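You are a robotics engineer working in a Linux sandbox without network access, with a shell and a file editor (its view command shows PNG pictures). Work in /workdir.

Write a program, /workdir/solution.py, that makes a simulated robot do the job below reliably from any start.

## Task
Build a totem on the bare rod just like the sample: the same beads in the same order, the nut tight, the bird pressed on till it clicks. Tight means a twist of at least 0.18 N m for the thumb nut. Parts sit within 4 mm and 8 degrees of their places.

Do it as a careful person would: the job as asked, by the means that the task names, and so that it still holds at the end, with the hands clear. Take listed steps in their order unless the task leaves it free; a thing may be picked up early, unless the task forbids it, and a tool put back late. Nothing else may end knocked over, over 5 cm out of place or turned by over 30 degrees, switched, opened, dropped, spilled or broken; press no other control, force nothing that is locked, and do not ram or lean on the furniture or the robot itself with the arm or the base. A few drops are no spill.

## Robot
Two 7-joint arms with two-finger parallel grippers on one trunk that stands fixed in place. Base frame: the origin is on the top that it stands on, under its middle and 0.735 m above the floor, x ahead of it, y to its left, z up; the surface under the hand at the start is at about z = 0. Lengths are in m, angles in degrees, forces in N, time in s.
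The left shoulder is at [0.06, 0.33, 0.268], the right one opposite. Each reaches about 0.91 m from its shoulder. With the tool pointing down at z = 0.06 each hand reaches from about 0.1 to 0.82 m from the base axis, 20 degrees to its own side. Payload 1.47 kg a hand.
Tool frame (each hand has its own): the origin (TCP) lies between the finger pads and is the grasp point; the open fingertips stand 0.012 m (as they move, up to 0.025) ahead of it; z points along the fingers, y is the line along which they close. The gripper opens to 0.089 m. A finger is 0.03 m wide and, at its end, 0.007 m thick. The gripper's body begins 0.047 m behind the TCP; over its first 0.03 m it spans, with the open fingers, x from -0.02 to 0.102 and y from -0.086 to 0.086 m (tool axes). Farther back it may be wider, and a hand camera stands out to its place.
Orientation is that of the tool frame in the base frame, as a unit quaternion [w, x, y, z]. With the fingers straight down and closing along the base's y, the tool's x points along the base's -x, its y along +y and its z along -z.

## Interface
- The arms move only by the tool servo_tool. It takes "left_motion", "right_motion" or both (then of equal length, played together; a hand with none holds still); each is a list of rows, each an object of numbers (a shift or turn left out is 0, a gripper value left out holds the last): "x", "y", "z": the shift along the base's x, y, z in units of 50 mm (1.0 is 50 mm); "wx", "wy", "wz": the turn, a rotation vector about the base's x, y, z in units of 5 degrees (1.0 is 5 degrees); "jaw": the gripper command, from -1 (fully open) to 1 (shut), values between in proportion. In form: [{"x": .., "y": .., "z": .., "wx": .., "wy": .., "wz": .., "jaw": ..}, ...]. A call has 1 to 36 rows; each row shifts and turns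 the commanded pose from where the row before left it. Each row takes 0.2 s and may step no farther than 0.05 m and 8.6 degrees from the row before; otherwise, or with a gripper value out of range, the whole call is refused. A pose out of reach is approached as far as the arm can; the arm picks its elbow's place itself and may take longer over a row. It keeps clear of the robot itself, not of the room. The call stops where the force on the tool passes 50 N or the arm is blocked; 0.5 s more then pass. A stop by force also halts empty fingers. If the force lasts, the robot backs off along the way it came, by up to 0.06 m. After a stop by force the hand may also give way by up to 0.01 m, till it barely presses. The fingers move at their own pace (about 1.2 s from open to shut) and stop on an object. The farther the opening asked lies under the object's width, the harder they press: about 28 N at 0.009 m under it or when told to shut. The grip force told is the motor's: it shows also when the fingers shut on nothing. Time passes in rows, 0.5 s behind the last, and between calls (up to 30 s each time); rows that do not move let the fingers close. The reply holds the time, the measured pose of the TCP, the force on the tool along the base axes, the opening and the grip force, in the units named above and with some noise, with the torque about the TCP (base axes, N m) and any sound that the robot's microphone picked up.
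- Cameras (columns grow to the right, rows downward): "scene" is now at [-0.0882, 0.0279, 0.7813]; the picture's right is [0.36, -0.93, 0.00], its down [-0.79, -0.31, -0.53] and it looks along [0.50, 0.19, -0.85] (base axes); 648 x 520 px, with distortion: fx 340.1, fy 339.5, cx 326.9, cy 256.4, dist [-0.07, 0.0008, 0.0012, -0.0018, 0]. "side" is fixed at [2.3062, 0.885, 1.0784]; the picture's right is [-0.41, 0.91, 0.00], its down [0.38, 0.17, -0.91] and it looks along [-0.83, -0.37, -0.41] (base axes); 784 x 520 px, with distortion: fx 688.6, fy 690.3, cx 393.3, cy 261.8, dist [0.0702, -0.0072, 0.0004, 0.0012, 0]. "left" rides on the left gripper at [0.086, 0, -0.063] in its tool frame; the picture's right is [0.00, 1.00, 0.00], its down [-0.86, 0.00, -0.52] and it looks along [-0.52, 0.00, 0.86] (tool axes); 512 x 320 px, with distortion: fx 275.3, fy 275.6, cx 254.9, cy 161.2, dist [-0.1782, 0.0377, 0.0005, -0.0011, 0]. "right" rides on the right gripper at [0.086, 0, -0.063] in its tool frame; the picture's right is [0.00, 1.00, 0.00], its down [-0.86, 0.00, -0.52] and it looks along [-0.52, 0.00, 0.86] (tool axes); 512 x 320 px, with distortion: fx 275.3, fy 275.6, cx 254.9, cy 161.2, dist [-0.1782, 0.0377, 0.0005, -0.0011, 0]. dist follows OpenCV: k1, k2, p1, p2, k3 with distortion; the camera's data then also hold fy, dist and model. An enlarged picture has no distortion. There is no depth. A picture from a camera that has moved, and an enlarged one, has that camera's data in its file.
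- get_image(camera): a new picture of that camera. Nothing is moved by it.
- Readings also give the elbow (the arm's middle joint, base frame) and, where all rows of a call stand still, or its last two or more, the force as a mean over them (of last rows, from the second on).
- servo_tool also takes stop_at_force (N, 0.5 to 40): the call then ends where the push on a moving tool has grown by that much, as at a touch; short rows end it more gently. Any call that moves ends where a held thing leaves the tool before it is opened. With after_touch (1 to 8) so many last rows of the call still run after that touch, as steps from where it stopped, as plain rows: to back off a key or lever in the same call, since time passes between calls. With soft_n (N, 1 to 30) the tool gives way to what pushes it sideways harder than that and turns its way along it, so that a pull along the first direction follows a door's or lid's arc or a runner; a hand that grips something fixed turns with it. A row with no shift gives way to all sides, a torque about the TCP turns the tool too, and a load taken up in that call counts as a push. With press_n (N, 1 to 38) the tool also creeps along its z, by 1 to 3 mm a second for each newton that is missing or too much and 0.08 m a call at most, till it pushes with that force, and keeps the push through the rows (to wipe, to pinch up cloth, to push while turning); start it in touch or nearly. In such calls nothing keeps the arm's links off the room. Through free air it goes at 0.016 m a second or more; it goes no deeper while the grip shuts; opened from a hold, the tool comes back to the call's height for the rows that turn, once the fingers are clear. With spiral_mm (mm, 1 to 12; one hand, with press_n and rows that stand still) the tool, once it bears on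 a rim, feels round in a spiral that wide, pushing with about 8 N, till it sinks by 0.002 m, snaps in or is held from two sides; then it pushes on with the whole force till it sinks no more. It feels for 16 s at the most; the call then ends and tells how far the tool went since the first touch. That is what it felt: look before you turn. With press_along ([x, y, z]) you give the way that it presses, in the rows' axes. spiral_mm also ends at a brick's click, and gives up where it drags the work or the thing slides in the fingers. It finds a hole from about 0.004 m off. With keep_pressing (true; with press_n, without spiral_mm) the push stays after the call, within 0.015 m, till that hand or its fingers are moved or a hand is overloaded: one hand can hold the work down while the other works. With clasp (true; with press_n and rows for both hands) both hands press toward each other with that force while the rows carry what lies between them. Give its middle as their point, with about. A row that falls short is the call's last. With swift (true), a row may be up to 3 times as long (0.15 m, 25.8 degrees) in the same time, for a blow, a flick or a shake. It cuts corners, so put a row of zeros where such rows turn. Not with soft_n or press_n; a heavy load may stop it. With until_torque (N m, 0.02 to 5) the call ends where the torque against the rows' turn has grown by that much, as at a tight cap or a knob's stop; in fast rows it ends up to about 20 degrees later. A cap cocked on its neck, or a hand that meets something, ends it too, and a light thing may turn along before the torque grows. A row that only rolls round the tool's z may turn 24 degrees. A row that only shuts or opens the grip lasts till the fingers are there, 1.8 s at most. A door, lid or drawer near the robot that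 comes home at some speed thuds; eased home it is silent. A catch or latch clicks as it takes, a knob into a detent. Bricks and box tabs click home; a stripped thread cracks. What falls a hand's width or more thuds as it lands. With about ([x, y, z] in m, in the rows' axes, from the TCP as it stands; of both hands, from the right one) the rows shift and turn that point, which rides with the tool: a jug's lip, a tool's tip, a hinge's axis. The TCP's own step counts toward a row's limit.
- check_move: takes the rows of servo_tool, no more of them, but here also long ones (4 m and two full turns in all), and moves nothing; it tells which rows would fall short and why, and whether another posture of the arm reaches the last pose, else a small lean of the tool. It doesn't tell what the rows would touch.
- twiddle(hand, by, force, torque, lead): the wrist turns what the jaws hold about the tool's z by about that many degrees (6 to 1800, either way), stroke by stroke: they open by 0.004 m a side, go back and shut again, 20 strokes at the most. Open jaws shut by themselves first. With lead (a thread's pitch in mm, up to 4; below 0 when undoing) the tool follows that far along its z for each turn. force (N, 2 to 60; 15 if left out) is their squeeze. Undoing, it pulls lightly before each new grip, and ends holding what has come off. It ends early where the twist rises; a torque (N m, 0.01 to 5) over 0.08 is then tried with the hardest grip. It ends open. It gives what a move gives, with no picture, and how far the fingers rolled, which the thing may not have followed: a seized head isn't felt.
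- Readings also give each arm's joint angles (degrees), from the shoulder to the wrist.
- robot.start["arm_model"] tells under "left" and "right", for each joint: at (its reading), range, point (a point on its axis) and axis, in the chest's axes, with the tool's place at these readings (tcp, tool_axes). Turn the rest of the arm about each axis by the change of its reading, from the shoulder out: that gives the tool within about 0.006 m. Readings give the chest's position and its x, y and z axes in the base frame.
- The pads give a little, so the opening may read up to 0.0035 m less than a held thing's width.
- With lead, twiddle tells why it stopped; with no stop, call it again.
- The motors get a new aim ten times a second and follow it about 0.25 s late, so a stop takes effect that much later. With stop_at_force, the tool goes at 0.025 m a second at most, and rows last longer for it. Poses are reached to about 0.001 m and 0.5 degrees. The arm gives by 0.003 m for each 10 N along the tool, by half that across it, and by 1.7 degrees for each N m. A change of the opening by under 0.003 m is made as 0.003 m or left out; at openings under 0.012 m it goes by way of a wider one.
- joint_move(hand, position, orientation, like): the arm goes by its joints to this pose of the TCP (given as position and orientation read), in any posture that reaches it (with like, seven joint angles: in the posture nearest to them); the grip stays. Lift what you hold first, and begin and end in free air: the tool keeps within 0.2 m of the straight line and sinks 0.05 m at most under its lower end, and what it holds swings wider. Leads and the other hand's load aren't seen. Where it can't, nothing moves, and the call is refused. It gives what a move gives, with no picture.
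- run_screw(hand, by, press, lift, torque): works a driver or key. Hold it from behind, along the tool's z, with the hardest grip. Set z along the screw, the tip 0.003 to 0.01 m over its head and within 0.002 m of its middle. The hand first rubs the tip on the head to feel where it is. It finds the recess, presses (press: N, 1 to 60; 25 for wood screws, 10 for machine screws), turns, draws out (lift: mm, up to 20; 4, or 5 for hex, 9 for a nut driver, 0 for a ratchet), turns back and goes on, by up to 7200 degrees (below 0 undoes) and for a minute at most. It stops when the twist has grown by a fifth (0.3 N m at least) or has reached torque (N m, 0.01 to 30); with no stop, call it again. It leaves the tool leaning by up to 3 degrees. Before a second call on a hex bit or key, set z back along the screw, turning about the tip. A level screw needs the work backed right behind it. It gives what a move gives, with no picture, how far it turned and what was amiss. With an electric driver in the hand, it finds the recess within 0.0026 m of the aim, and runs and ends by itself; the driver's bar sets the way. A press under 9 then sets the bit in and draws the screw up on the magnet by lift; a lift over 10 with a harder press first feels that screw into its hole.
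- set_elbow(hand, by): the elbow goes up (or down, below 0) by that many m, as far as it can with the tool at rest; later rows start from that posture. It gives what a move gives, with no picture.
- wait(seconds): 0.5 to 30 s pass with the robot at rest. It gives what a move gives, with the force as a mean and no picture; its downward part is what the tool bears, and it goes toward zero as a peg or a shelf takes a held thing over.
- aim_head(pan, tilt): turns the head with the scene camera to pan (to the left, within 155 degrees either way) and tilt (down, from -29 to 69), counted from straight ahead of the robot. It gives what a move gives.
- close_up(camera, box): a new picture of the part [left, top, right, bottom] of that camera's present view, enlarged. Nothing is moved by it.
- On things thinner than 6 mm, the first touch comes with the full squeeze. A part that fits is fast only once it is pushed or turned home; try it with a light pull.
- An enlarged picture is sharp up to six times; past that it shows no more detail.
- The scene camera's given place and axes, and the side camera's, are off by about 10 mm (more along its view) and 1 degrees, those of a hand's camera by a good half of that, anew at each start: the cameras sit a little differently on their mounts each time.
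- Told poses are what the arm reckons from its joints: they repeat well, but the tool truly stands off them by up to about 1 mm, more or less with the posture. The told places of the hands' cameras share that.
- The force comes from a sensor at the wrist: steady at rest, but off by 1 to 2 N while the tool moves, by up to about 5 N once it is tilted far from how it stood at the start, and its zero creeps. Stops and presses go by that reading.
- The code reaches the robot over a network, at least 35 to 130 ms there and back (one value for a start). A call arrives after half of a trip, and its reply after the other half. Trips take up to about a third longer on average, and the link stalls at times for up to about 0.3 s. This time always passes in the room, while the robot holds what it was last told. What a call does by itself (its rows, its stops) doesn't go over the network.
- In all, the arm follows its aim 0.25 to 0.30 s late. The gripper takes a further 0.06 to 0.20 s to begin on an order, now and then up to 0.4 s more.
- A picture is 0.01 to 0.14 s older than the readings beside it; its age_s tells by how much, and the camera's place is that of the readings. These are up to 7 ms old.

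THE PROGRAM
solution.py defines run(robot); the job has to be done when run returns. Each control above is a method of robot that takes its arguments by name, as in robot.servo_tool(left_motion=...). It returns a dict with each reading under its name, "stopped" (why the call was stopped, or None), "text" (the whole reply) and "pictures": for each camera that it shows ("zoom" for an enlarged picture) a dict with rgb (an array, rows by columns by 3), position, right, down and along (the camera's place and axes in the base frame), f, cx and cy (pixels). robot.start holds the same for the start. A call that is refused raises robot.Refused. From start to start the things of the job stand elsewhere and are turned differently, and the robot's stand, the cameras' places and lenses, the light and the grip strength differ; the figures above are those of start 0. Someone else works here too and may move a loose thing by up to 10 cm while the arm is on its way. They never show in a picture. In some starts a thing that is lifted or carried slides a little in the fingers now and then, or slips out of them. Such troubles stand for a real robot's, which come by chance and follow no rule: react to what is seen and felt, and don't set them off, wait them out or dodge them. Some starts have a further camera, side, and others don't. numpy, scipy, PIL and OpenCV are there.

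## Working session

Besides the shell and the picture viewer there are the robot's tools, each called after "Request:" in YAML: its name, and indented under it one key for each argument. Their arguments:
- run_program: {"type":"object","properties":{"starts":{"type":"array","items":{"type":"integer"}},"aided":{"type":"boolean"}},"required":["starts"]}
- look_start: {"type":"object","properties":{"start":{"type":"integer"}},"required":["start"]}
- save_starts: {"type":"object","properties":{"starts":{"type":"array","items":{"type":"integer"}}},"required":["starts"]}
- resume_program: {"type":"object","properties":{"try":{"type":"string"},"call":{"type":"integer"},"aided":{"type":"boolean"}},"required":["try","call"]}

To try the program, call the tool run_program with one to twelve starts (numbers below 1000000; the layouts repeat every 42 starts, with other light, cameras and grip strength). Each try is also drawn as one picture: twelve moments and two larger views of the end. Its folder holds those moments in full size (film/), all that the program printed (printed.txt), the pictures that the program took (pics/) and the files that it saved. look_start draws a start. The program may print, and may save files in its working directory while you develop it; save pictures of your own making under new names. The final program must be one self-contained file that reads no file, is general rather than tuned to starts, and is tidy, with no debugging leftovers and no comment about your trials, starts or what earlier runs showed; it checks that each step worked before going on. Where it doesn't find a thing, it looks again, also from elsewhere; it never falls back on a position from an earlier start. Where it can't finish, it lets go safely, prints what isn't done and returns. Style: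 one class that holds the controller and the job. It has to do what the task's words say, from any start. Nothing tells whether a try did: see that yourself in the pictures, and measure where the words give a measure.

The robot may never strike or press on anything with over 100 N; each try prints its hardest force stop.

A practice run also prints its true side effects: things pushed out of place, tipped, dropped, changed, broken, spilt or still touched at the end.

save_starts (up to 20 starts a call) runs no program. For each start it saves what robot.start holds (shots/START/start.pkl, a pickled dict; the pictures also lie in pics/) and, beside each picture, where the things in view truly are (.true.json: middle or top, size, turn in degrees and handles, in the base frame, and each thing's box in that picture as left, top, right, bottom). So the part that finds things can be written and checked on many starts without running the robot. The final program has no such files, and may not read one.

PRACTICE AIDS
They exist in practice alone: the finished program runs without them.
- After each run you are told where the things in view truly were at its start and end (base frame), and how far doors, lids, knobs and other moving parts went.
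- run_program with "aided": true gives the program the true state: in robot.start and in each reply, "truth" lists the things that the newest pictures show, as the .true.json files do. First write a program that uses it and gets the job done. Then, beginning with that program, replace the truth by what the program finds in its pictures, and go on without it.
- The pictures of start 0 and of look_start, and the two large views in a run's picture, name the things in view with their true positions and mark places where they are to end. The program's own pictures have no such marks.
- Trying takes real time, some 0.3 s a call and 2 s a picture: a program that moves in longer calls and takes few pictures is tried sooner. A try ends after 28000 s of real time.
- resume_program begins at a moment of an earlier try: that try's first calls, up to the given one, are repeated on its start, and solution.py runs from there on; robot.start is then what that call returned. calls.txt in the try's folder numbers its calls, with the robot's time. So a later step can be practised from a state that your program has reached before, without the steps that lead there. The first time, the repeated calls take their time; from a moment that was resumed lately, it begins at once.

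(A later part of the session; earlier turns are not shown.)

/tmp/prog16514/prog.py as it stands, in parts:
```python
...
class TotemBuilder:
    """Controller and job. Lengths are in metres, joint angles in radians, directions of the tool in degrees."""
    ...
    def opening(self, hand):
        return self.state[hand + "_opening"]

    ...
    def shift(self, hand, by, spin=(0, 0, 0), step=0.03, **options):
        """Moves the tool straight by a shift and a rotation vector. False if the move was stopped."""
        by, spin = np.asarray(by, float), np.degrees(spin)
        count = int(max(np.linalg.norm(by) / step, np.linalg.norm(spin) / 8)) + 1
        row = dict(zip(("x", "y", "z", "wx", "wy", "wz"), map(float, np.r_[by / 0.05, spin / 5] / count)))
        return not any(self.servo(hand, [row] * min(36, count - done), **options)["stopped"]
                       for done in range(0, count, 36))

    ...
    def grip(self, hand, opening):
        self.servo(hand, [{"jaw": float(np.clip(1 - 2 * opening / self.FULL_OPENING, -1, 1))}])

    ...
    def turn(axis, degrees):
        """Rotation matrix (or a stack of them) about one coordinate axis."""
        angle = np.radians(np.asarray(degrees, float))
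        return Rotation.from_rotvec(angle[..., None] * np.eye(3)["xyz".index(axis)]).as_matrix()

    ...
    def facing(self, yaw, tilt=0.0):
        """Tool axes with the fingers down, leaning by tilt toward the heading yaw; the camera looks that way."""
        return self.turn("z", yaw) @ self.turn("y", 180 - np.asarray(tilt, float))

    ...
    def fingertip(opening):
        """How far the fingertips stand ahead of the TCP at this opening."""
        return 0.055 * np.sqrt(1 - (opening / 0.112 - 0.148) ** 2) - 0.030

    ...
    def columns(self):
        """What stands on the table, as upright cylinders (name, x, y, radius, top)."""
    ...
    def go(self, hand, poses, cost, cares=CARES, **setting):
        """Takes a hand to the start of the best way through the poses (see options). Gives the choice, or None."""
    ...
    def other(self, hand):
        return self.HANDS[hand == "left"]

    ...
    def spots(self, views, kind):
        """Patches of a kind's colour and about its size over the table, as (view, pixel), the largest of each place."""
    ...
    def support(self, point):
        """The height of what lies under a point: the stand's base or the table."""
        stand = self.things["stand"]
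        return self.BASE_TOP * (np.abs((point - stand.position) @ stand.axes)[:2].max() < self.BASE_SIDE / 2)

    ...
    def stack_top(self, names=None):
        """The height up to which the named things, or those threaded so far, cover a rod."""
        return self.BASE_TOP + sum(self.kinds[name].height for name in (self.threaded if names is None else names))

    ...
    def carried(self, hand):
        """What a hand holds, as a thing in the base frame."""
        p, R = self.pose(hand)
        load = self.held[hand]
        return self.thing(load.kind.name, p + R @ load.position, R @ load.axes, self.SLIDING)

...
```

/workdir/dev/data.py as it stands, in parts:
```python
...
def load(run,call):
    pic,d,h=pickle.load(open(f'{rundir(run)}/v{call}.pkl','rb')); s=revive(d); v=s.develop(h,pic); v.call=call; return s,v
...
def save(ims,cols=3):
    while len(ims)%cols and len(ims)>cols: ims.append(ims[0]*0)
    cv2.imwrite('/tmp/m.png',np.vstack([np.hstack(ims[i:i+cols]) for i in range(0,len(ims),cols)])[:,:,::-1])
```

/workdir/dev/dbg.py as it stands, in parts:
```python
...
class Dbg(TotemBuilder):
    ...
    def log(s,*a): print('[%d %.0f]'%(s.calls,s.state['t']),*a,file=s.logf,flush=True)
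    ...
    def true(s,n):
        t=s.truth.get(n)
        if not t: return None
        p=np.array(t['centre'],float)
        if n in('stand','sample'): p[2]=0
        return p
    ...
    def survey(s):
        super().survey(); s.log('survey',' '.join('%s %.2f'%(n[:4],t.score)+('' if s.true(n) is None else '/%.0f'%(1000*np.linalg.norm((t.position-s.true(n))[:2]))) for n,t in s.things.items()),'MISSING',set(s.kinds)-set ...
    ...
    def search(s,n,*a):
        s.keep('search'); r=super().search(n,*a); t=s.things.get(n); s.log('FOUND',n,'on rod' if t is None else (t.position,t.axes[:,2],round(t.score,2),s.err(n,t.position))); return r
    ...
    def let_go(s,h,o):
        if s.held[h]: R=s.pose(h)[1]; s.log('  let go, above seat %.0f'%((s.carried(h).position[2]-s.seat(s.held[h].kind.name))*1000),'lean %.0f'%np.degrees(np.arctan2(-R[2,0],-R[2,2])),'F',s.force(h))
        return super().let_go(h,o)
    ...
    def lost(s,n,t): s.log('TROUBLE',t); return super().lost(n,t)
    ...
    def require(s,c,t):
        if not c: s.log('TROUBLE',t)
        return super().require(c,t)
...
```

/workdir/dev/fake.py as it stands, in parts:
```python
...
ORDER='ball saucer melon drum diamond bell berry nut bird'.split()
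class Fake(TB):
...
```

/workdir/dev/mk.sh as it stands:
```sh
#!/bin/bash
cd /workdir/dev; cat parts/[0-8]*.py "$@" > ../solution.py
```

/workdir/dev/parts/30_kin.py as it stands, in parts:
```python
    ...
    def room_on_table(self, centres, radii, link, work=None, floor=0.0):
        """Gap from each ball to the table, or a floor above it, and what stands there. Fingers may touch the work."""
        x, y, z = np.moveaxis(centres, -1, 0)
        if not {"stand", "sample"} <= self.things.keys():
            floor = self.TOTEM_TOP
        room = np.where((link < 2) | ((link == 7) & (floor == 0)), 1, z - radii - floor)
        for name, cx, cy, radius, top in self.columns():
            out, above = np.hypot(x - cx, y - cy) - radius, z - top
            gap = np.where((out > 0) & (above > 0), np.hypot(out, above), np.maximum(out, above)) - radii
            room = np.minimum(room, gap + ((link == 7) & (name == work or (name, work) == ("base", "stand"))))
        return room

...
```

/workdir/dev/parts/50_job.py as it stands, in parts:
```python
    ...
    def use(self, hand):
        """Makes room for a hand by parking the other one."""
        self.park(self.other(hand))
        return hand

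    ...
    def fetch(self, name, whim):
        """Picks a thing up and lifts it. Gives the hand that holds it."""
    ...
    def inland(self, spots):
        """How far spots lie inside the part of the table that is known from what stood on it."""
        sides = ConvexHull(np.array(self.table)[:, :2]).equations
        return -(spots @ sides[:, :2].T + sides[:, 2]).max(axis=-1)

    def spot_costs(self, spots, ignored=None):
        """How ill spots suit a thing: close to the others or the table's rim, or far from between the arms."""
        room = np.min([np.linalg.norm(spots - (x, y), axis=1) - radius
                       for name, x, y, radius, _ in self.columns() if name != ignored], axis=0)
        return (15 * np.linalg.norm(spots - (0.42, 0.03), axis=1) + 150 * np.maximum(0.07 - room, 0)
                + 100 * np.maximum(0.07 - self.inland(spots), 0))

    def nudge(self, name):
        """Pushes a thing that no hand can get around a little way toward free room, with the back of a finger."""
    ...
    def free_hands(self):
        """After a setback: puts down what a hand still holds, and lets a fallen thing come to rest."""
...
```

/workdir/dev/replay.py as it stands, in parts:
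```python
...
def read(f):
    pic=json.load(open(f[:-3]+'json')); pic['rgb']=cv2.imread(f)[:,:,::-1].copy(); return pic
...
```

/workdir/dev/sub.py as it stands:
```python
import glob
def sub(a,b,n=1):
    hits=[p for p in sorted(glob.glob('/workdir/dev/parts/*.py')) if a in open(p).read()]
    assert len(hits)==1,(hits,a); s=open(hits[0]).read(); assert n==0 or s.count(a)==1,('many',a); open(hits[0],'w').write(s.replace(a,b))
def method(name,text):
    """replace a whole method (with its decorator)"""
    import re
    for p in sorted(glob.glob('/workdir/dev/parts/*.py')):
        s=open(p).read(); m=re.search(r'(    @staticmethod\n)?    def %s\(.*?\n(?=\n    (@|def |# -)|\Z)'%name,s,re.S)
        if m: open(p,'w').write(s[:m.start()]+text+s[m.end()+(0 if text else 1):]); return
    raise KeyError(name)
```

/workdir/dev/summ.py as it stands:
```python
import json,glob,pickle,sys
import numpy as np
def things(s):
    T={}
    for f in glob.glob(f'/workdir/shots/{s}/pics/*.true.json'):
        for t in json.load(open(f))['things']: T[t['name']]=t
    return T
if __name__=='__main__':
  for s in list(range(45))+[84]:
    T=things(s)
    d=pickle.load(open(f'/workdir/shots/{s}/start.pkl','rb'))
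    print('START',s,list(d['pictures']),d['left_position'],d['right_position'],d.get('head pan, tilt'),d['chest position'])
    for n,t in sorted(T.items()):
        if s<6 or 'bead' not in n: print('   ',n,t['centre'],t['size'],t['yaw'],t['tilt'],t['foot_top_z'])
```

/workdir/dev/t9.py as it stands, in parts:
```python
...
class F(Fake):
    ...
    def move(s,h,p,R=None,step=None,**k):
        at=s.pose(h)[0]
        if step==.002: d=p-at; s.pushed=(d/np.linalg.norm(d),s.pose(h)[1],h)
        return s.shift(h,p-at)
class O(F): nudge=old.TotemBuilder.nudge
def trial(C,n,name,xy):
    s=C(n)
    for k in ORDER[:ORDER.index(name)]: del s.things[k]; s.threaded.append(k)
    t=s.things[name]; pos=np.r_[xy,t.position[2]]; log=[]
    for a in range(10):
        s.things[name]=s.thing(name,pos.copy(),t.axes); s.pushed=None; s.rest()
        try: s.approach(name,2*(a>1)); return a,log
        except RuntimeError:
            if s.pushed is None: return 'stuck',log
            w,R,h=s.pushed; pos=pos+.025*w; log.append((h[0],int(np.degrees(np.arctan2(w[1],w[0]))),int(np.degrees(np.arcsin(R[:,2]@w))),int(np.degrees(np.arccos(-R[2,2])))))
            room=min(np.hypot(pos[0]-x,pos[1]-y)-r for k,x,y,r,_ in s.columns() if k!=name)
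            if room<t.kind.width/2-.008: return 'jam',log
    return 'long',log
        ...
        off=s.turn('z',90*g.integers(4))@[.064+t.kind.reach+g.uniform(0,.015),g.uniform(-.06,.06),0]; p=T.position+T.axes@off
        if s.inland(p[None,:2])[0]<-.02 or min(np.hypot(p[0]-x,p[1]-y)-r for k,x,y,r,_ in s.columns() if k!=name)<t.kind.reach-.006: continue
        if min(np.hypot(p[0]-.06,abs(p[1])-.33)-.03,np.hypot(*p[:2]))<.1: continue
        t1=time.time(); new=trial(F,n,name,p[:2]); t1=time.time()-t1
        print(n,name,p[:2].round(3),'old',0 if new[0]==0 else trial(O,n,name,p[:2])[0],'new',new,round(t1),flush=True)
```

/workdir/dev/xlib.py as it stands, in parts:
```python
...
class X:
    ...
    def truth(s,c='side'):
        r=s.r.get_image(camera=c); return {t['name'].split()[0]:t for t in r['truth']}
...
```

```bash
cd /workdir/dev; cat > /tmp/ed.py <<'E'
import sys; sys.path.insert(0,'/workdir/dev')
from sub import *
method('nudge','''    def nudge(self, name):
        """Pushes a thing that no hand can get around a little way toward free room, with the back of a finger."""
        thing, leans = self.things[name], (0, -20, 20, -35, 35, -50, 50)
        headings = self.turn("z", np.arange(0, 360, 15))
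        ahead = [self.spot_costs((thing.position + by * headings[:, :, 1])[:, :2], name) for by in (0, 0.02, 0.05)]
        better = np.flatnonzero(ahead[1] < ahead[0] + 0.5)
        index, roll, tilt, yaw, aside = map(np.ravel, np.meshgrid(better, leans, leans[:3], (0, 180), (0, -0.01, 0.01)))
        R, way = headings[index] @ self.turn("x", roll) @ self.facing(yaw, tilt), headings[index, :, 1]
        behind = thing.kind.reach + thing.kind.height * np.tan(np.radians(np.maximum(-roll, 0)))
        height = self.support(thing.position) + np.abs(R[:, 2, :2]) @ (0.015, 0.007) + 0.004
        tips = thing.position * [1, 1, 0] + np.einsum("nab,bn->na", headings[index], [aside, -behind, height])
        start, end = (tips + by * way - self.fingertip(0) * R[:, :, 2] for by in (-0.016, 0.025))
        cost = sum(ahead)[index] + (np.abs(roll) + np.abs(tilt)) / 15 + 100 * np.abs(aside)
        for hand in self.HANDS:
            self.grip(self.use(hand), 0)
            choice = self.go(hand, [(start + 0.08 * self.UP, R), (start, R), (end, R)], cost, work=name)
            if choice is not None:
                if self.move(hand, start[choice], stop_at_force=4):
                    self.move(hand, end[choice], step=0.002, stop_at_force=4)
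                self.shift(hand, 0.08 * self.UP)
                return
''')
E
python /tmp/ed.py; sed -i 's/np.arccos(-R\[2,2\])/np.arccos(min(1,-R[2,2]))/; s/pos+.025\*w/pos+(.027 if C is O else .032)*w/' t9.py
export OMP_NUM_THREADS=1 OPENBLAS_NUM_THREADS=1; (python t9.py 0 100 > /tmp/a0.txt 2>&1 &  python t9.py 1 100 > /tmp/a1.txt 2>&1; wait); cat /tmp/a0.txt /tmp/a1.txt | grep -v "old 0 new (0"; cat /tmp/a?.txt | wc -l
```

```text
('stuck', []) (1, [('l', -74, -35, 34)])
27 bird [0.255 0.324] old stuck new (1, [('l', -74, 50, 49)]) 5
35 nut [0.348 0.283] old stuck new ('stuck', []) 1
37 melon [0.491 0.031] old 1 new ('jam', [('l', -179, 19, 19)]) 1
18 bell [0.46  0.017] old jam new (1, [('l', -119, -18, 27)]) 1
8 bird [0.462 0.342] old 1 new (1, [('l', -119, 0, 19)]) 6
40 nut [0.535 0.071] old stuck new (1, [('l', -134, 0, 19)]) 3
37 nut [0.333 0.319] old stuck new ('stuck', []) 2
21 nut [0.487 0.317] old jam new (1, [('l', -89, 0, 19)]) 2
11 nut [0.441 0.061] old stuck new ('jam', [('l', 29, 0, 19), ('l', -164, 0, 19)]) 1
17 nut [0.224 0.121] old stuck new ('stuck', [('l', 14, 18, 27)]) 3
11 nut [0.403 0.233] old stuck new (1, [('l', 44, -20, 19)]) 5
30 nut [0.412 0.206] old stuck new (1, [('l', -150, 0, 20)]) 5
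9 bell [0.547 0.076] old jam new (1, [('l', -149, 0, 19)]) 3
8 nut [0.438 0.356] old stuck new (1, [('l', -134, 0, 19)]) 5
38 ball [0.306 0.003] old jam new ('stuck', []) 1
8 nut [0.43  0.155] old stuck new (1, [('l', 134, 0, 20)]) 6
23 drum [0.185 0.191] old stuck new (1, [('l', 150, 18, 27)]) 2
9 nut [0.237 0.412] old stuck new (3, [('l', -59, 50, 49), ('l', -75, 46, 52), ('l', -59, -35, 34)]) 16
38
```

```bash
cd /workdir/dev; cat > /tmp/ed.py <<'E'
import sys; sys.path.insert(0,'/workdir/dev')
from sub import *
method('spot_costs','''    def room_around(self, spots, ignored=None):
        return np.min([np.linalg.norm(spots - (x, y), axis=1) - radius
                       for name, x, y, radius, _ in self.columns() if name != ignored], axis=0)

    def spot_costs(self, spots, ignored=None):
        """How ill spots suit a thing: close to the others or the table's rim, or far from between the arms."""
        return (15 * np.linalg.norm(spots - (0.42, 0.03), axis=1) + 100 * np.maximum(0.07 - self.inland(spots), 0)
                + 150 * np.maximum(0.07 - self.room_around(spots, ignored), 0))
''')
sub('''        ahead = [self.spot_costs((thing.position + by * headings[:, :, 1])[:, :2], name) for by in (0, 0.02, 0.05)]
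        better = np.flatnonzero(ahead[1] < ahead[0] + 0.5)
        index, roll, tilt, yaw, aside = map(np.ravel, np.meshgrid(better, leans, leans[:3], (0, 180), (0, -0.01, 0.01)))
''','''        ahead = [(thing.position + by * headings[:, :, 1])[:, :2] for by in (0, 0.03, 0.06)]
        free = np.flatnonzero((self.room_around(ahead[1], name) > self.room_around(ahead[0], name) - 0.002)
                              & (self.inland(ahead[1]) > np.minimum(self.inland(ahead[0]), 0)))
        index, roll, tilt, yaw, aside = map(np.ravel, np.meshgrid(free, leans, leans[:3], (0, 180), (0, -0.01, 0.01)))
''')
sub("cost = sum(ahead)[index] +","cost = sum(self.spot_costs(spots, name) for spots in ahead)[index] +")
E
python /tmp/ed.py; cat > t10.py <<'E'
from t9 import *
ims=[]
for n,name,xy in [(0,'nut',(.197,.166)),(35,'nut',(.348,.283)),(37,'nut',(.333,.319)),(17,'nut',(.224,.121)),(38,'ball',(.306,.003)),(37,'melon',(.491,.031)),(11,'nut',(.441,.061)),(9,'nut',(.237,.412))]:
    r=trial(F,n,name,xy); print(n,name,r,flush=True)
    s=F(n); im=np.full((500,400,3),255,np.uint8); P=lambda x,y:(int(300-y*500),int(450-x*500))
    for k in ORDER[:ORDER.index(name)]: del s.things[k]
    for k,x,y,rad,_ in s.columns():
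        if k!=name: cv2.circle(im,P(x,y),int(rad*500),(0,0,0),1)
    for x,y in ((.06,.33),(.06,-.33),(0,0)): cv2.circle(im,P(x,y),28,(255,0,0),1)
    H=np.array(s.table)[:,:2]; from scipy.spatial import ConvexHull; cv2.polylines(im,[np.array([P(*h) for h in H[ConvexHull(H).vertices]])],True,(0,180,0))
    cv2.circle(im,P(*xy),int(s.things[name].kind.reach*500),(0,0,255),-1); cv2.putText(im,f'{n} {name} {r[0]}',(4,20),0,.7,(0,0,255),2); ims.append(im)
cv2.imwrite('/tmp/m.png',np.vstack([np.hstack(ims[:4]),np.hstack(ims[4:])]))
E
python t10.py
```

```text
0 nut (1, [('l', -74, -35, 34)])
35 nut ('stuck', [])
37 nut (2, [('l', 14, 0, 19), ('l', -149, 35, 34)])
17 nut ('stuck', [('l', 14, 18, 27)])
38 ball ('stuck', [])
37 melon ('stuck', [])
11 nut (2, [('l', -149, 18, 27), ('l', 0, 0, 19)])
9 nut ('stuck', [])
```

View /tmp/m.png

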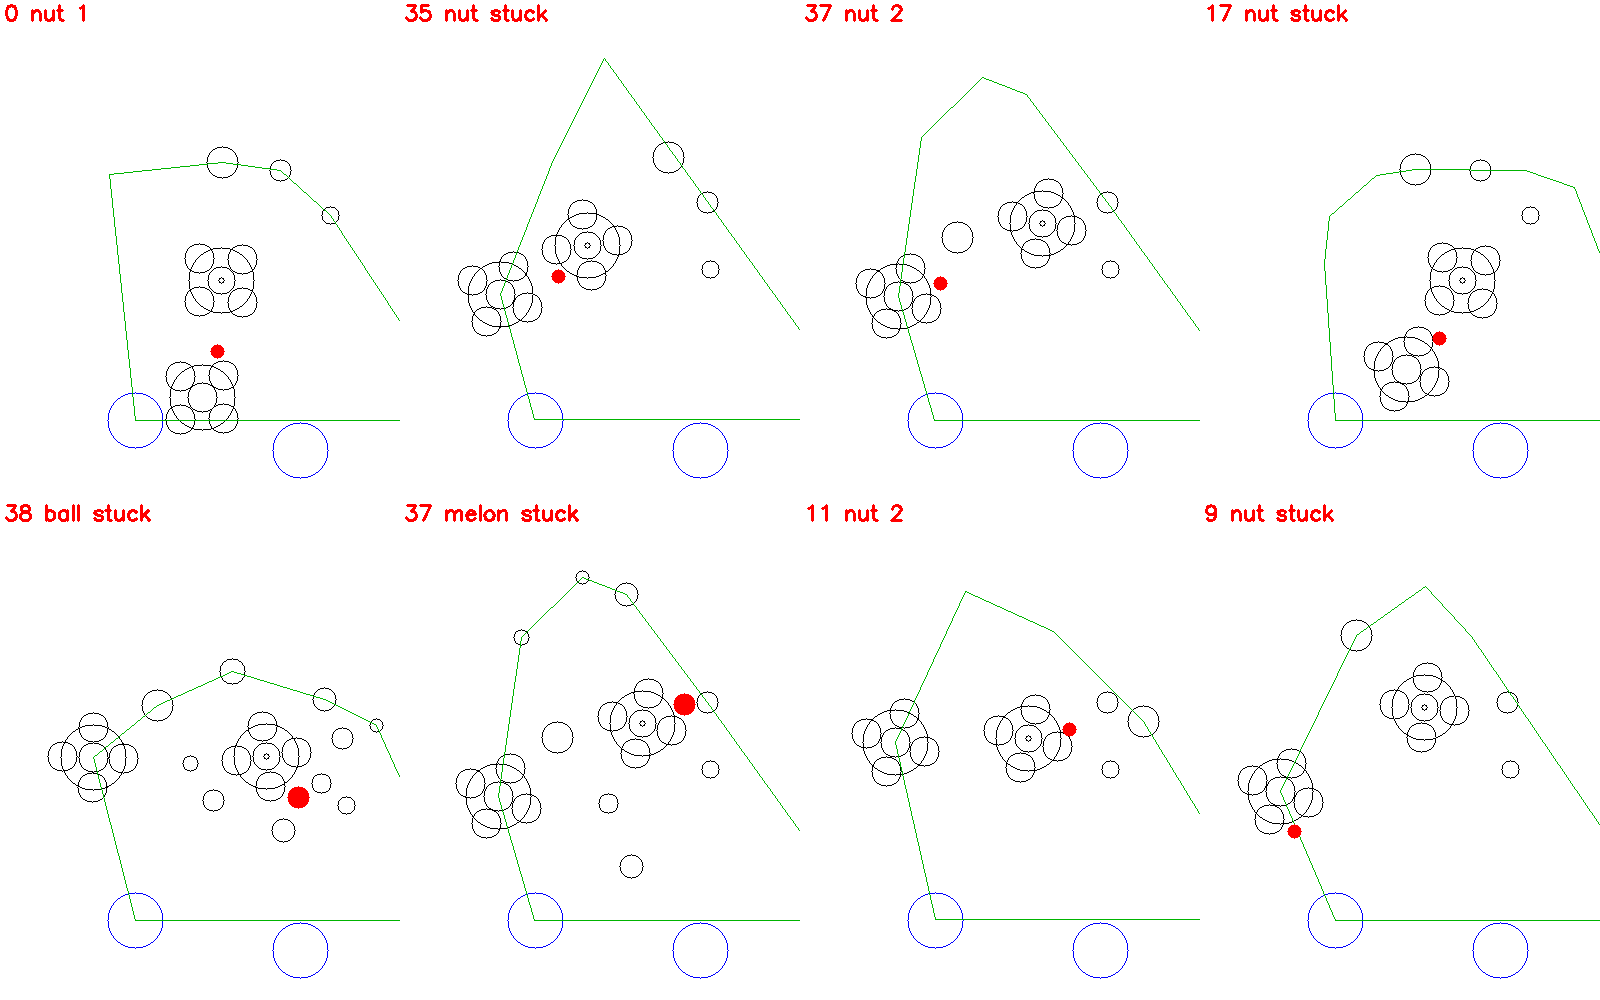

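```bash
cd /workdir/dev; grep -n "columns\|BASE_SIDE\|def support" -A1 parts/*.py | head -60; grep -n "def support" -A8 parts/*.py; grep -ln "columns" *.py
```

```text
parts/10_head.py:45:    BASE_SIDE, BASE_TOP, ROD_RADIUS, ROD_TOP, TOTEM_TOP = 0.128, 0.045, 0.0037, 0.288, 0.328
parts/10_head.py-46-    NUT_TRAVEL, BIRD_FOOT = 0.007, 0.278
--
parts/30_kin.py:157:    def columns(self):
parts/30_kin.py-158-        """What stands on the table, as upright cylinders (name, x, y, radius, top)."""
--
parts/30_kin.py:186:        for name, cx, cy, radius, top in self.columns():
parts/30_kin.py-187-            out, above = np.hypot(x - cx, y - cy) - radius, z - top
--
parts/35_shapes.py:39:        half = np.array([self.BASE_SIDE, self.BASE_SIDE, self.BASE_TOP]) / 2
parts/35_shapes.py-40-        block = np.vstack([corners * (half - 0.0027 * (1 - face)) + [0, 0, half[2]] for face in np.eye(3)])
--
parts/40_sight.py:59:        rows, columns = view.label.shape
parts/40_sight.py:60:        return np.where((u >= 0) & (u < columns) & (v >= 0) & (v < rows), view.label[v % rows, u % columns], -1)
parts/40_sight.py-61-
--
parts/40_sight.py:81:                half = self.BASE_SIDE / 2
parts/40_sight.py-82-                box = np.array([[-half, -half, 0], [half, half, self.BASE_TOP - 0.002]])
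--
parts/40_sight.py:324:    def support(self, point):
parts/40_sight.py-325-        """The height of what lies under a point: the stand's base or the table."""
--
parts/40_sight.py:327:        return self.BASE_TOP * (np.abs((point - stand.position) @ stand.axes)[:2].max() < self.BASE_SIDE / 2)
parts/40_sight.py-328-
--
parts/50_job.py:255:                       for name, x, y, radius, _ in self.columns() if name != ignored], axis=0)
parts/50_job.py-256-
parts/40_sight.py:324:    def support(self, point):
parts/40_sight.py-325-        """The height of what lies under a point: the stand's base or the table."""
parts/40_sight.py-326-        stand = self.things["stand"]
parts/40_sight.py-327-        return self.BASE_TOP * (np.abs((point - stand.position) @ stand.axes)[:2].max() < self.BASE_SIDE / 2)
parts/40_sight.py-328-
parts/40_sight.py-329-    def identify(self, names, views, tumbled=False):
parts/40_sight.py-330-        """Looks for the named loose things in the pictures and notes their poses. Gives the names not found."""
parts/40_sight.py-331-        fits = []
parts/40_sight.py-332-        for name in names:
t10.py
t9.py
```

```bash
cd /workdir/dev; cat > /tmp/ed.py <<'E'
import sys; sys.path.insert(0,'/workdir/dev')
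from sub import *
method('columns','''    def columns(self, spots):
        """What stands on the table, as upright prisms: name, distance from the spots as seen from above, and top."""
        for name, thing in self.things.items():
            offset = spots[..., :2] - thing.position[:2]
            away = np.linalg.norm(offset, axis=-1)
            if name not in ("stand", "sample"):
                yield name, away - thing.kind.reach, thing.position[2] + (thing.kind.cloud @ thing.axes[2]).max()
                continue
            out = np.abs(offset @ thing.axes[:2, :2]) - self.BASE_SIDE / 2
            yield "base", np.linalg.norm(out.clip(0), axis=-1) + out.max(axis=-1).clip(None, 0) - 0.004, self.BASE_TOP
            if name == "sample" or "bird" in self.threaded:
                yield name, away - 0.03, self.TOTEM_TOP
            else:
                yield name, away - 0.006, self.ROD_TOP - 0.007
                yield name, away - 0.028, self.stack_top()
''')
sub("        x, y, z = np.moveaxis(centres, -1, 0)\n","        z = centres[..., 2]\n")
sub('''        for name, cx, cy, radius, top in self.columns():
            out, above = np.hypot(x - cx, y - cy) - radius, z - top
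''','''        for name, out, top in self.columns(centres):
            above = z - top
''')
method('room_around','''    def room_around(self, spots, ignored=None):
        return np.min([out for name, out, _ in self.columns(spots) if name != ignored], axis=0)
''')
sub('''        ahead = [(thing.position + by * headings[:, :, 1])[:, :2] for by in (0, 0.03, 0.06)]
        free = np.flatnonzero((self.room_around(ahead[1], name) > self.room_around(ahead[0], name) - 0.002)
                              & (self.inland(ahead[1]) > np.minimum(self.inland(ahead[0]), 0)))
''','''        now, *ahead = [(thing.position + by * headings[:, :, 1])[:, :2] for by in (0, 0.03, 0.06)]
        roomy = self.room_around(ahead[0], name) > np.minimum(self.room_around(now, name) - 0.003, thing.kind.reach)
        free = np.flatnonzero(roomy & (self.inland(ahead[0]) > np.minimum(self.inland(now), 0) - 0.005))
''')
sub("cost = sum(self.spot_costs(spots, name) for spots in ahead)[index] + (np.abs(roll) + np.abs(tilt)) / 15 + 100 * np.abs(aside)",
'''cost = (sum(self.spot_costs(spots, name) for spots in ahead)[index]
                + (np.abs(roll) + np.abs(tilt)) / 15 + 100 * np.abs(aside))''')
E
python /tmp/ed.py
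python - <<'E'
s=open('t9.py').read()
s=s.replace("room=min(np.hypot(pos[0]-x,pos[1]-y)-r for k,x,y,r,_ in s.columns() if k!=name)","room=F.room_around(s,pos[None,:2],name)[0] if C is F else min(np.hypot(pos[0]-x,pos[1]-y)-r for k,x,y,r,_ in s.columns() if k!=name)")
s=s.replace("min(np.hypot(p[0]-x,p[1]-y)-r for k,x,y,r,_ in s.columns() if k!=name)<t.kind.reach-.006","s.room_around(p[None,:2],name)[0]<t.kind.reach-.004")
s=s.replace("class O(F): nudge=old.TotemBuilder.nudge","class O(F): nudge,columns,room_on_table,spot_costs=(getattr(old.TotemBuilder,k) for k in 'nudge columns room_on_table spot_costs'.split())")
s=s.replace("0 if new[0]==0 else trial(O,n,name,p[:2])[0]","trial(O,n,name,p[:2])[0]")
open('t9.py','w').write(s)
E
cat > t10.py <<'E'
from t9 import *
for n,name,xy in [(0,'nut',(.197,.166)),(35,'nut',(.348,.283)),(37,'nut',(.333,.319)),(17,'nut',(.224,.121)),(38,'ball',(.306,.003)),(37,'melon',(.491,.031)),(11,'nut',(.441,.061)),(9,'nut',(.237,.412))]:
    print(n,name,trial(F,n,name,xy),flush=True)
E
export OMP_NUM_THREADS=1 OPENBLAS_NUM_THREADS=1; python t10.py; (python t9.py 2 120 > /tmp/a0.txt 2>&1 &  python t9.py 1 120 > /tmp/a1.txt 2>&1; wait); cat /tmp/a0.txt /tmp/a1.txt | grep -v "old 0 new (0"; cat /tmp/a?.txt | wc -l
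```

```text
0 nut (1, [('l', -74, -35, 34)])
35 nut ('stuck', [('r', 60, 46, 52), ('r', 45, 50, 50)])
37 nut ('stuck', [])
17 nut ('stuck', [('l', 14, 18, 27)])
38 ball ('stuck', [])
37 melon (0, [])
11 nut (1, [('l', -149, 0, 19)])
9 nut (4, [('l', -75, 35, 34), ('l', 119, 50, 49), ('l', -89, 46, 52), ('l', -89, -32, 39)])
35 melon [0.452 0.304] old jam new (1, [('l', -29, -19, 19)]) 2
9 nut [0.316 0.346] old stuck new (1, [('l', -150, 0, 19)]) 3
8 nut [0.561 0.103] old stuck new (1, [('l', -134, 0, 19)]) 4
17 nut [0.224 0.121] old stuck new ('stuck', [('l', 14, 18, 27)]) 2
11 nut [0.403 0.233] old stuck new (1, [('l', 44, 0, 19)]) 3
30 nut [0.412 0.206] old stuck new (2, [('l', -134, 0, 19), ('l', -134, 0, 19)]) 4
9 bell [0.547 0.076] old jam new (0, []) 2
36 nut [0.581 0.101] old stuck new (1, [('l', 44, 0, 19)]) 1
8 nut [0.438 0.356] old stuck new (1, [('l', -134, 0, 19)]) 4
38 ball [0.306 0.003] old jam new ('stuck', []) 0
8 nut [0.43  0.155] old stuck new (1, [('l', 134, 0, 20)]) 8
23 drum [0.185 0.191] old stuck new (1, [('l', -59, -34, 34)]) 5
9 nut [0.237 0.412] old stuck new (4, [('l', -75, 35, 34), ('l', 119, 50, 49), ('l', -89, 46, 52), ('l', -89, -32, 39)]) 63
28
```

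```bash
cd /workdir/dev; cat > /tmp/ed.py <<'E'
import sys; sys.path.insert(0,'/workdir/dev')
from sub import *
sub('''        headings = self.turn("z", np.arange(0, 360, 15))
''','''        wall = min(self.things["stand"], self.things["sample"], key=lambda it: np.ptp([0, np.linalg.norm(it.position - thing.position)]))
        headings = self.turn("z", np.arange(0, 360, 15) + np.degrees(np.arctan2(wall.axes[1, 0], wall.axes[0, 0])))
''')
sub('''        wall = min(self.things["stand"], self.things["sample"], key=lambda it: np.ptp([0, np.linalg.norm(it.position - thing.position)]))
''','''        wall = min(self.things["stand"], self.things["sample"],
                   key=lambda tower: np.linalg.norm(tower.position - thing.position))
''')
E
python /tmp/ed.py; export OMP_NUM_THREADS=1 OPENBLAS_NUM_THREADS=1;  (python t10.py > /tmp/a0.txt 2>&1 &  python t9.py 3 80 > /tmp/a1.txt 2>&1; wait); cat /tmp/a0.txt /tmp/a1.txt | grep -v "old 0 new (0"; cat /tmp/a1.txt | wc -l; cat r_inj.py dbg.py r_all.py; cat feas.py
```

```text
0 nut (1, [('l', -73, -35, 34)])
35 nut ('stuck', [('l', 53, 35, 34)])
37 nut (1, [('l', -143, 0, 20)])
17 nut ('stuck', [('l', 20, 18, 27)])
38 ball ('stuck', [])
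37 melon (0, [])
11 nut (1, [('l', -149, 0, 19)])
9 nut (3, [('l', -81, 18, 27), ('l', 128, 34, 34), ('l', -96, 46, 52)])
31 bird [0.367 0.221] old 1 new (0, []) 4
39 nut [0.341 0.01 ] old stuck new (1, [('l', -46, 0, 19)]) 5
12 melon [0.413 0.099] old jam new (1, [('l', -64, 0, 19)]) 4
31 nut [0.322 0.358] old stuck new (1, [('l', -51, -19, 20)]) 3
38 nut [0.298 0.082] old stuck new (1, [('l', -126, -20, 19)]) 3
36 bird [0.548 0.036] old jam new ('stuck', []) 1
6 nut [0.424 0.231] old stuck new (1, [('l', -42, 0, 19)]) 4
25 nut [0.354 0.308] old stuck new (1, [('l', -152, 35, 34)]) 14
11
class Inj(Dbg):
    OFF={'saucer':(0.04,0.03),'drum':(-0.008,0.005),'bell':(-0.02,0.025),'nut':(0.003,-0.004)}
    def thread(s,h):
        o=s.OFF.pop(s.held[h].kind.name,None)
        if o: s.things['stand'].position=s.things['stand'].position+(*o,0); s.log('INJECT',o)
        return super().thread(h)
    def find_towers(s,v):
        r=super().find_towers(v); s.log('find_towers',len(v),r,s.err('stand',s.things['stand'].position) if r else ''); return r
def run(robot): Inj(robot).work()


import pickle, os, time, traceback
np.set_printoptions(precision=4,suppress=True,linewidth=200)
SHORT={'totem':'stand','thumb':'nut'}
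class Dbg(TotemBuilder):
    calls=0; shots=0; verbose=False; saving=True; truth={}
    def __init__(s,robot,resume=None):
        s.logf=open('log.txt','w'); s.cpu=time.process_time()
        if resume:
            s.__dict__.update(pickle.load(open(resume,'rb'))); s.robot=robot; s.kinds=s.catalogue()
            for t in [*s.things.values(),*filter(None,s.held.values())]: t.kind=s.kinds[t.kind.name]
            s.snapped=False
            if 'left_position' in robot.start: s.state=robot.start
        else: super().__init__(robot); s.truth={}; s.learn(robot.start)
    def log(s,*a): print('[%d %.0f]'%(s.calls,s.state['t']),*a,file=s.logf,flush=True)
    def brain(s): 
        d={k:v for k,v in s.__dict__.items() if k not in('robot','logf','cpu')}; d['state']={k:v for k,v in s.state.items() if k!='pictures'}; return d
    def keep(s,name):
        pickle.dump(s.brain(),open(f'{s.calls}_{name}.ckpt','wb')); s.log('==== CKPT',name,'cpu %.0f'%(time.process_time()-s.cpu))
    def learn(s,r):
        s.truth={**s.truth,**{SHORT.get(t['name'].split()[0],t['name'].split()[0]):t for t in r.get('truth',[])}}
    def true(s,n):
        t=s.truth.get(n)
        if not t: return None
        p=np.array(t['centre'],float)
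        if n in('stand','sample'): p[2]=0
        return p
    def err(s,n,p):
        return '' if s.true(n) is None else 'err %s tilt %s'%(((p-s.true(n))*1000).round(1),s.truth[n]['tilt'])
    def command(s,control,**a):
        s.calls+=1
        try: r=super().command(control,**a)
        except s.robot.Refused as e: s.log('REFUSED',control,e); raise
        std=('stopped in row','stops so far','hardest press','t:','left_','right_','chest','head pan','left joints allow','right joints allow','truth','The force is a mean','force mean')
        extra=[l for l in r['text'].split('\n') if not l.startswith(std)]
        h=a.get('hand','right' if 'right_motion' in a else 'left')
        if control=='joint_move' and np.abs(np.subtract(r[h+'_joint angles'],a['like'])).max()>15: s.log('ASTRAY',np.round(a['like']),np.round(r[h+'_joint angles']))
        if s.verbose or extra or r['stopped']: s.log('  ',control[:5],h[0],r[h+'_position'],'F',r[h+'_wrist_force'],'T',r[h+'_ft_torque'],'o',r[h+'_opening'],r[h+'_grasp_force'],(r['stopped'] or '').replace('the force on the tool changed by as much as was asked; the commanded pose now lies on the row\'s line, as far along as the tool got','FORCE'),extra or '')
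        return r
    def look(s,hand):
        s.calls+=1; r=s.robot.get_image(camera=hand); s.learn(r); pic=r['pictures'][hand]
        if s.saving: pickle.dump((pic,s.brain(),hand),open(f'v{s.calls}.pkl','wb'))
        v=s.develop(hand,pic); v.call=s.calls; return v
    def survey(s):
        super().survey(); s.log('survey',' '.join('%s %.2f'%(n[:4],t.score)+('' if s.true(n) is None else '/%.0f'%(1000*np.linalg.norm((t.position-s.true(n))[:2]))) for n,t in s.things.items()),'MISSING',set(s.kinds)-set(s.things)-{'rod','slim nut'},[(m[:3]*1000).round(1) for m in s.mounts.values()])
    def read_totem(s,t,v):
        r=super().read_totem(t,v); s.log('read',v.call,' '.join(r)); return r
    def mount(s,n): s.keep(n); return super().mount(n)
    def tighten(s): s.keep('tighten'); return super().tighten()
    def search(s,n,*a):
        s.keep('search'); r=super().search(n,*a); t=s.things.get(n); s.log('FOUND',n,'on rod' if t is None else (t.position,t.axes[:,2],round(t.score,2),s.err(n,t.position))); return r
    def approach(s,n,*a):
        t0=time.process_time(); h=super().approach(n,*a); R=s.pose(h)[1]; s.log('approach',n,h,'tilt %.0f'%np.degrees(np.arcsin(-R[2,0])),'cpu %.0f'%(time.process_time()-t0)); return h
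    def best_fit(s,*a,**k):
        s.fit=super().best_fit(*a,**k); return s.fit
    def confirm(s,n,v,*a):
        r=super().confirm(n,v,*a); 
        if not r or s.fit.score<.55: s.log('  confirm',n,v[-1].call,r,'%.2f'%s.fit.score,s.err(n,s.fit.position))
        return r
    def load_slid(s,h,v):
        w=s.carried(h); 
        try: return super().load_slid(h,v)
        finally: s.log('  load',v.call,'%.2f'%s.fit.score,'slide %.1f'%((s.fit.position-w.position)[2]*1000),'turn %.1f'%np.degrees(np.arccos(min(1,s.fit.axes[:,2]@w.axes[:,2]))),'o',s.opening(h),s.state[h+'_grasp_force'],s.err(w.kind.name,s.carried(h).position))
    def thread(s,h): s.keep('thread'); return super().thread(h)
    def rod_tip(s,v):
        t=super().rod_tip(v); h=v[0].hand; c=s.carried(h); R=s.pose(h)[1]; x=''
        if t is not None and s.true('stand') is not None: x='err %s REL(tool) %s'%(((t-s.true('stand')-[0,0,.288])*1000).round(1),(((t-s.true('stand')-[0,0,.288])-(c.position-s.true(c.kind.name)))@R*1000).round(1))
        s.log('  tip',v[0].call,'%.2f'%s.fit.score,None if t is None else ((t-s.things['stand'].position-[0,0,.288])*1000).round(1),'lean %.0f'%np.degrees(np.arctan2(-R[2,0],-R[2,2])),x); return t
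    def swivel(s,h,w,*a): super().swivel(h,w,*a); s.log('  swivel %.0f'%np.degrees(np.linalg.norm(w)),s.force(h),s.torque(h))
    def let_go(s,h,o):
        if s.held[h]: R=s.pose(h)[1]; s.log('  let go, above seat %.0f'%((s.carried(h).position[2]-s.seat(s.held[h].kind.name))*1000),'lean %.0f'%np.degrees(np.arctan2(-R[2,0],-R[2,2])),'F',s.force(h))
        return super().let_go(h,o)
    def on_rod(s,n,v):
        z=s.seat(n); r=super().on_rod(n,v); s.log('  on_rod',n,v.call,r,'%.2f'%s.fit.score,((s.fit.position-s.things['stand'].position-[0,0,z])*1000).round(1)); return r
    def press_bird(s): s.keep('press'); s.log('snapped',s.snapped); return super().press_bird()
    def lost(s,n,t): s.log('TROUBLE',t); return super().lost(n,t)
    def go(s,h,*a,**k):
        r=super().go(h,*a,**k)
        if r is not None and s.care<1: s.log('TIGHT',k.get('work'),np.degrees(s.joints(h)).round())
        return r
    def options(s,*a,care=1,**k): s.care=care; return super().options(*a,care=care,**k)
    def require(s,c,t):
        if not c: s.log('TROUBLE',t)
        return super().require(c,t)
    def work(s):
        try: super().work()
        finally: s.log('end cpu %.0f'%(time.process_time()-s.cpu))
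    def caught(s,h):
        s.trace=[]; side=s.pose(h)[1][:,1]; r=super().caught(h); s.log('  caught',s.held[h].kind.name,r,np.round([f@side for f in s.trace],1)); return r
    def force(s,h):
        f=super().force(h); s.trace=getattr(s,'trace',[])[-5:]+[f]; return f
    def ease(s,h,free):
        c=s.calls; p=s.pose(h)[0]; f0=s.force(h)-free.force; t0=s.torque(h)-free.torque; super().ease(h,free)
        if s.calls-c>1: s.log('  ease',s.calls-c,'dF',f0,'->',s.force(h)-free.force,'dT',t0,'->',s.torque(h)-free.torque,'off',((s.carried(h).position-s.things['stand'].position)[:2]*1000).round(1),'lean %.0f'%np.degrees(np.arctan2(-s.pose(h)[1][2,0],-s.pose(h)[1][2,2])))
    def find_towers(s,v):
        r=super().find_towers(v); s.log('find_towers',len(v),r,s.err('stand',s.things['stand'].position) if r else ''); return r
    def press(s,h,*a):
        z=s.pose(h)[0][2]; super().press(h,*a); s.log('  pressed %.1f'%((z-s.pose(h)[0][2])*1000),s.force(h),s.snapped)
    def nudge(s,n):
        s.keep('nudge'); v=s.verbose; s.verbose=True; s.log('NUDGE',n,s.things[n].position); super().nudge(n); s.verbose=v
    def lift(s,h):
        p=s.pose(h)[0]
        try: super().lift(h)
        finally: s.log('  lift',((s.pose(h)[0]-p)*1000).round(),'inland %.0f -> %.0f'%(1000*s.inland(p[:2]),1000*s.inland(s.pose(h)[0][:2])))
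    def move(s,h,p,*a,**k):
        r=super().move(h,p,*a,**k); e=np.linalg.norm(p-s.pose(h)[0])
        if e>.002: s.log('  move off %.1f'%(e*1000),r,k)
        return r
def run(robot): Dbg(robot).work()
from fake import *
def take(s,name):
    thing=s.things[name]; h=s.approach(name,0); ca=s.care; R=s.pose(h)[1]; p=s.grasp_place(thing,R); load=s.in_tool(thing,p,R)
    s.held[h]=load; del s.things[name]; s.grip(h,2*thing.kind.reach)
    poses,cost=s.threadings(load); c=s.go(h,poses,cost,opening=s.opening(h)+.014,load=load,work='stand')
    tag='%s%d'%(h[0],round(np.degrees(np.arcsin(-R[2,0]))))+('' if ca==1 else 'T')
    tag+='' if s.care==1 else 't'
    if c is None: return tag+'-RELOC'
    fall=(poses[5][0][c]+poses[5][1][c]@load.position)[2]-s.seat(name)
    return tag+('' if fall<.025+.03*(name=='diamond') or name in s.FASTENERS else '/f%.0f'%(fall*1000))
for n in map(int,sys.argv[1:]):
    t0=time.time(); s=Fake(n); out=[]
    for name in ORDER:
        s.rest()
        if name not in s.things: out.append('?'); s.threaded.append(name); continue
        try: out.append(name[:4]+':'+take(s,name))
        except RuntimeError as e: out.append(name[:4]+':FAIL'); s.things.pop(name,0)
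        s.threaded.append(name); s.rest()
        if name=='nut':
            s.command=lambda *a,**k:{'stopped':'torque asked'}
            try: s.tighten()
            except RuntimeError as e:
                if 'tight' not in str(e): out.append('TIGHTEN-FAIL')
    print(n,' '.join(o for o in out if not o.endswith((':l0',':l-0'))),'%.0fs'%(time.time()-t0),flush=True)
```

```bash
cd /workdir/dev; python - <<'E'
from fake import *
s=Fake(0); s.room_around=lambda spots,name=None: -np.linalg.norm(spots-s.things['nut'].position[:2],axis=1)
try: s.nudge('nut'); print('empty ok')
except Exception as e: print(repr(e))
E
cat > r_nudge.py <<'E'
class Inj(Dbg):
    leaning=False
    def go(s,h,poses,cost,*a,**k):
        if s.leaning and len(poses)==3: cost=cost-np.degrees(np.arccos((-poses[0][1][:,2,2]).clip(0,1)))/s.dice.uniform(3,9)+s.dice.uniform(0,4,len(cost))
        r=super().go(h,poses,cost,*a,**k)
        if len(poses)==3 and r is not None:
            w=poses[2][0][r]-poses[1][0][r]; w/=np.linalg.norm(w); R=poses[0][1][r]
            s.log('PUSH way',w[:2],'roll %.0f tilt %.0f'%(np.degrees(np.arcsin(R[:,2]@w)),np.degrees(np.arcsin(R[2,0]))))
        return r
    def wedge(s,hand):
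        load,(height,R0)=s.held[hand],s.taken_at; P=[];Rs=[];C=[]
        tilt=np.degrees(np.arctan2(-R0[2,0],-R0[2,2])); other=s.things['sample'].position
        for tower in ('stand','sample'):
          T=s.things[tower]; y0=np.degrees(np.arctan2(T.axes[1,0],T.axes[0,0]))
          for side in range(0,360,90):
            for along in (-.03,0,.03):
              for flip in (0,180):
                R=s.facing(y0+side+flip,tilt); c=T.position+s.turn('z',y0+side)@[.064+.015+s.dice.uniform(.004,.009),along,0]
                p=c-R@load.position; p[2]=height
                if s.inland(p[None,:2])[0]>.03: P.append(p); Rs.append(R); C.append(60*np.linalg.norm(c[:2]-(.197,.166)) if np.linalg.norm(other[:2]-(.105,.196))<.02 else s.dice.uniform(0,20))
        p,R=np.array(P),np.array(Rs); o=s.opening(hand)+.016
        c=s.go(hand,[(p+.08*s.UP,R),(p,R)],np.array(C),opening=o,load=load,work='stand',cares=[.5])
        s.require(c is not None,'no wedge'); s.move(hand,p[c]-.0005*s.UP,stop_at_force=4); s.astray=s.carried(hand).position; s.log('WEDGED at',s.astray); s.let_go(hand,o)
    def get(s,n,then):
        for attempt in range(6):
            try:
                if n not in s.things: s.search(n,s.astray)
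                h=s.fetch(n,2*(attempt>1)); s.log('GOT',n,'attempt',attempt); then(h); return
            except RuntimeError as e: s.log('setback',e); s.free_hands()
        s.log('GAVE UP')
    def work(s):
        s.saving=False; s.survey(); s.dice=np.random.default_rng(int(abs(s.things['nut'].position[0])*1e6))
        s.get('nut',s.wedge); s.threaded='ball saucer melon drum diamond bell berry'.split()
        s.get('nut',s.set_down); s.threaded=[]
        s.search('nut',s.astray); s.leaning=True
        for n in s.dice.choice('ball saucer melon drum diamond bell berry bird nut'.split(),2,replace=False):
            was=s.true(n); s.nudge(n); s.lost(n,'nudged'); s.search(n,s.astray); s.log('MOVED',n,((s.true(n)-was)*1000).round(),'tilt',s.truth[n]['tilt'])
def run(robot): Inj(robot).work()
E
./mk.sh dbg.py r_nudge.py; export OMP_NUM_THREADS=1 OPENBLAS_NUM_THREADS=1; nohup nice python feas.py $(seq 0 41) > /tmp/feas.txt 2>&1 &
```

```text
empty ok
```

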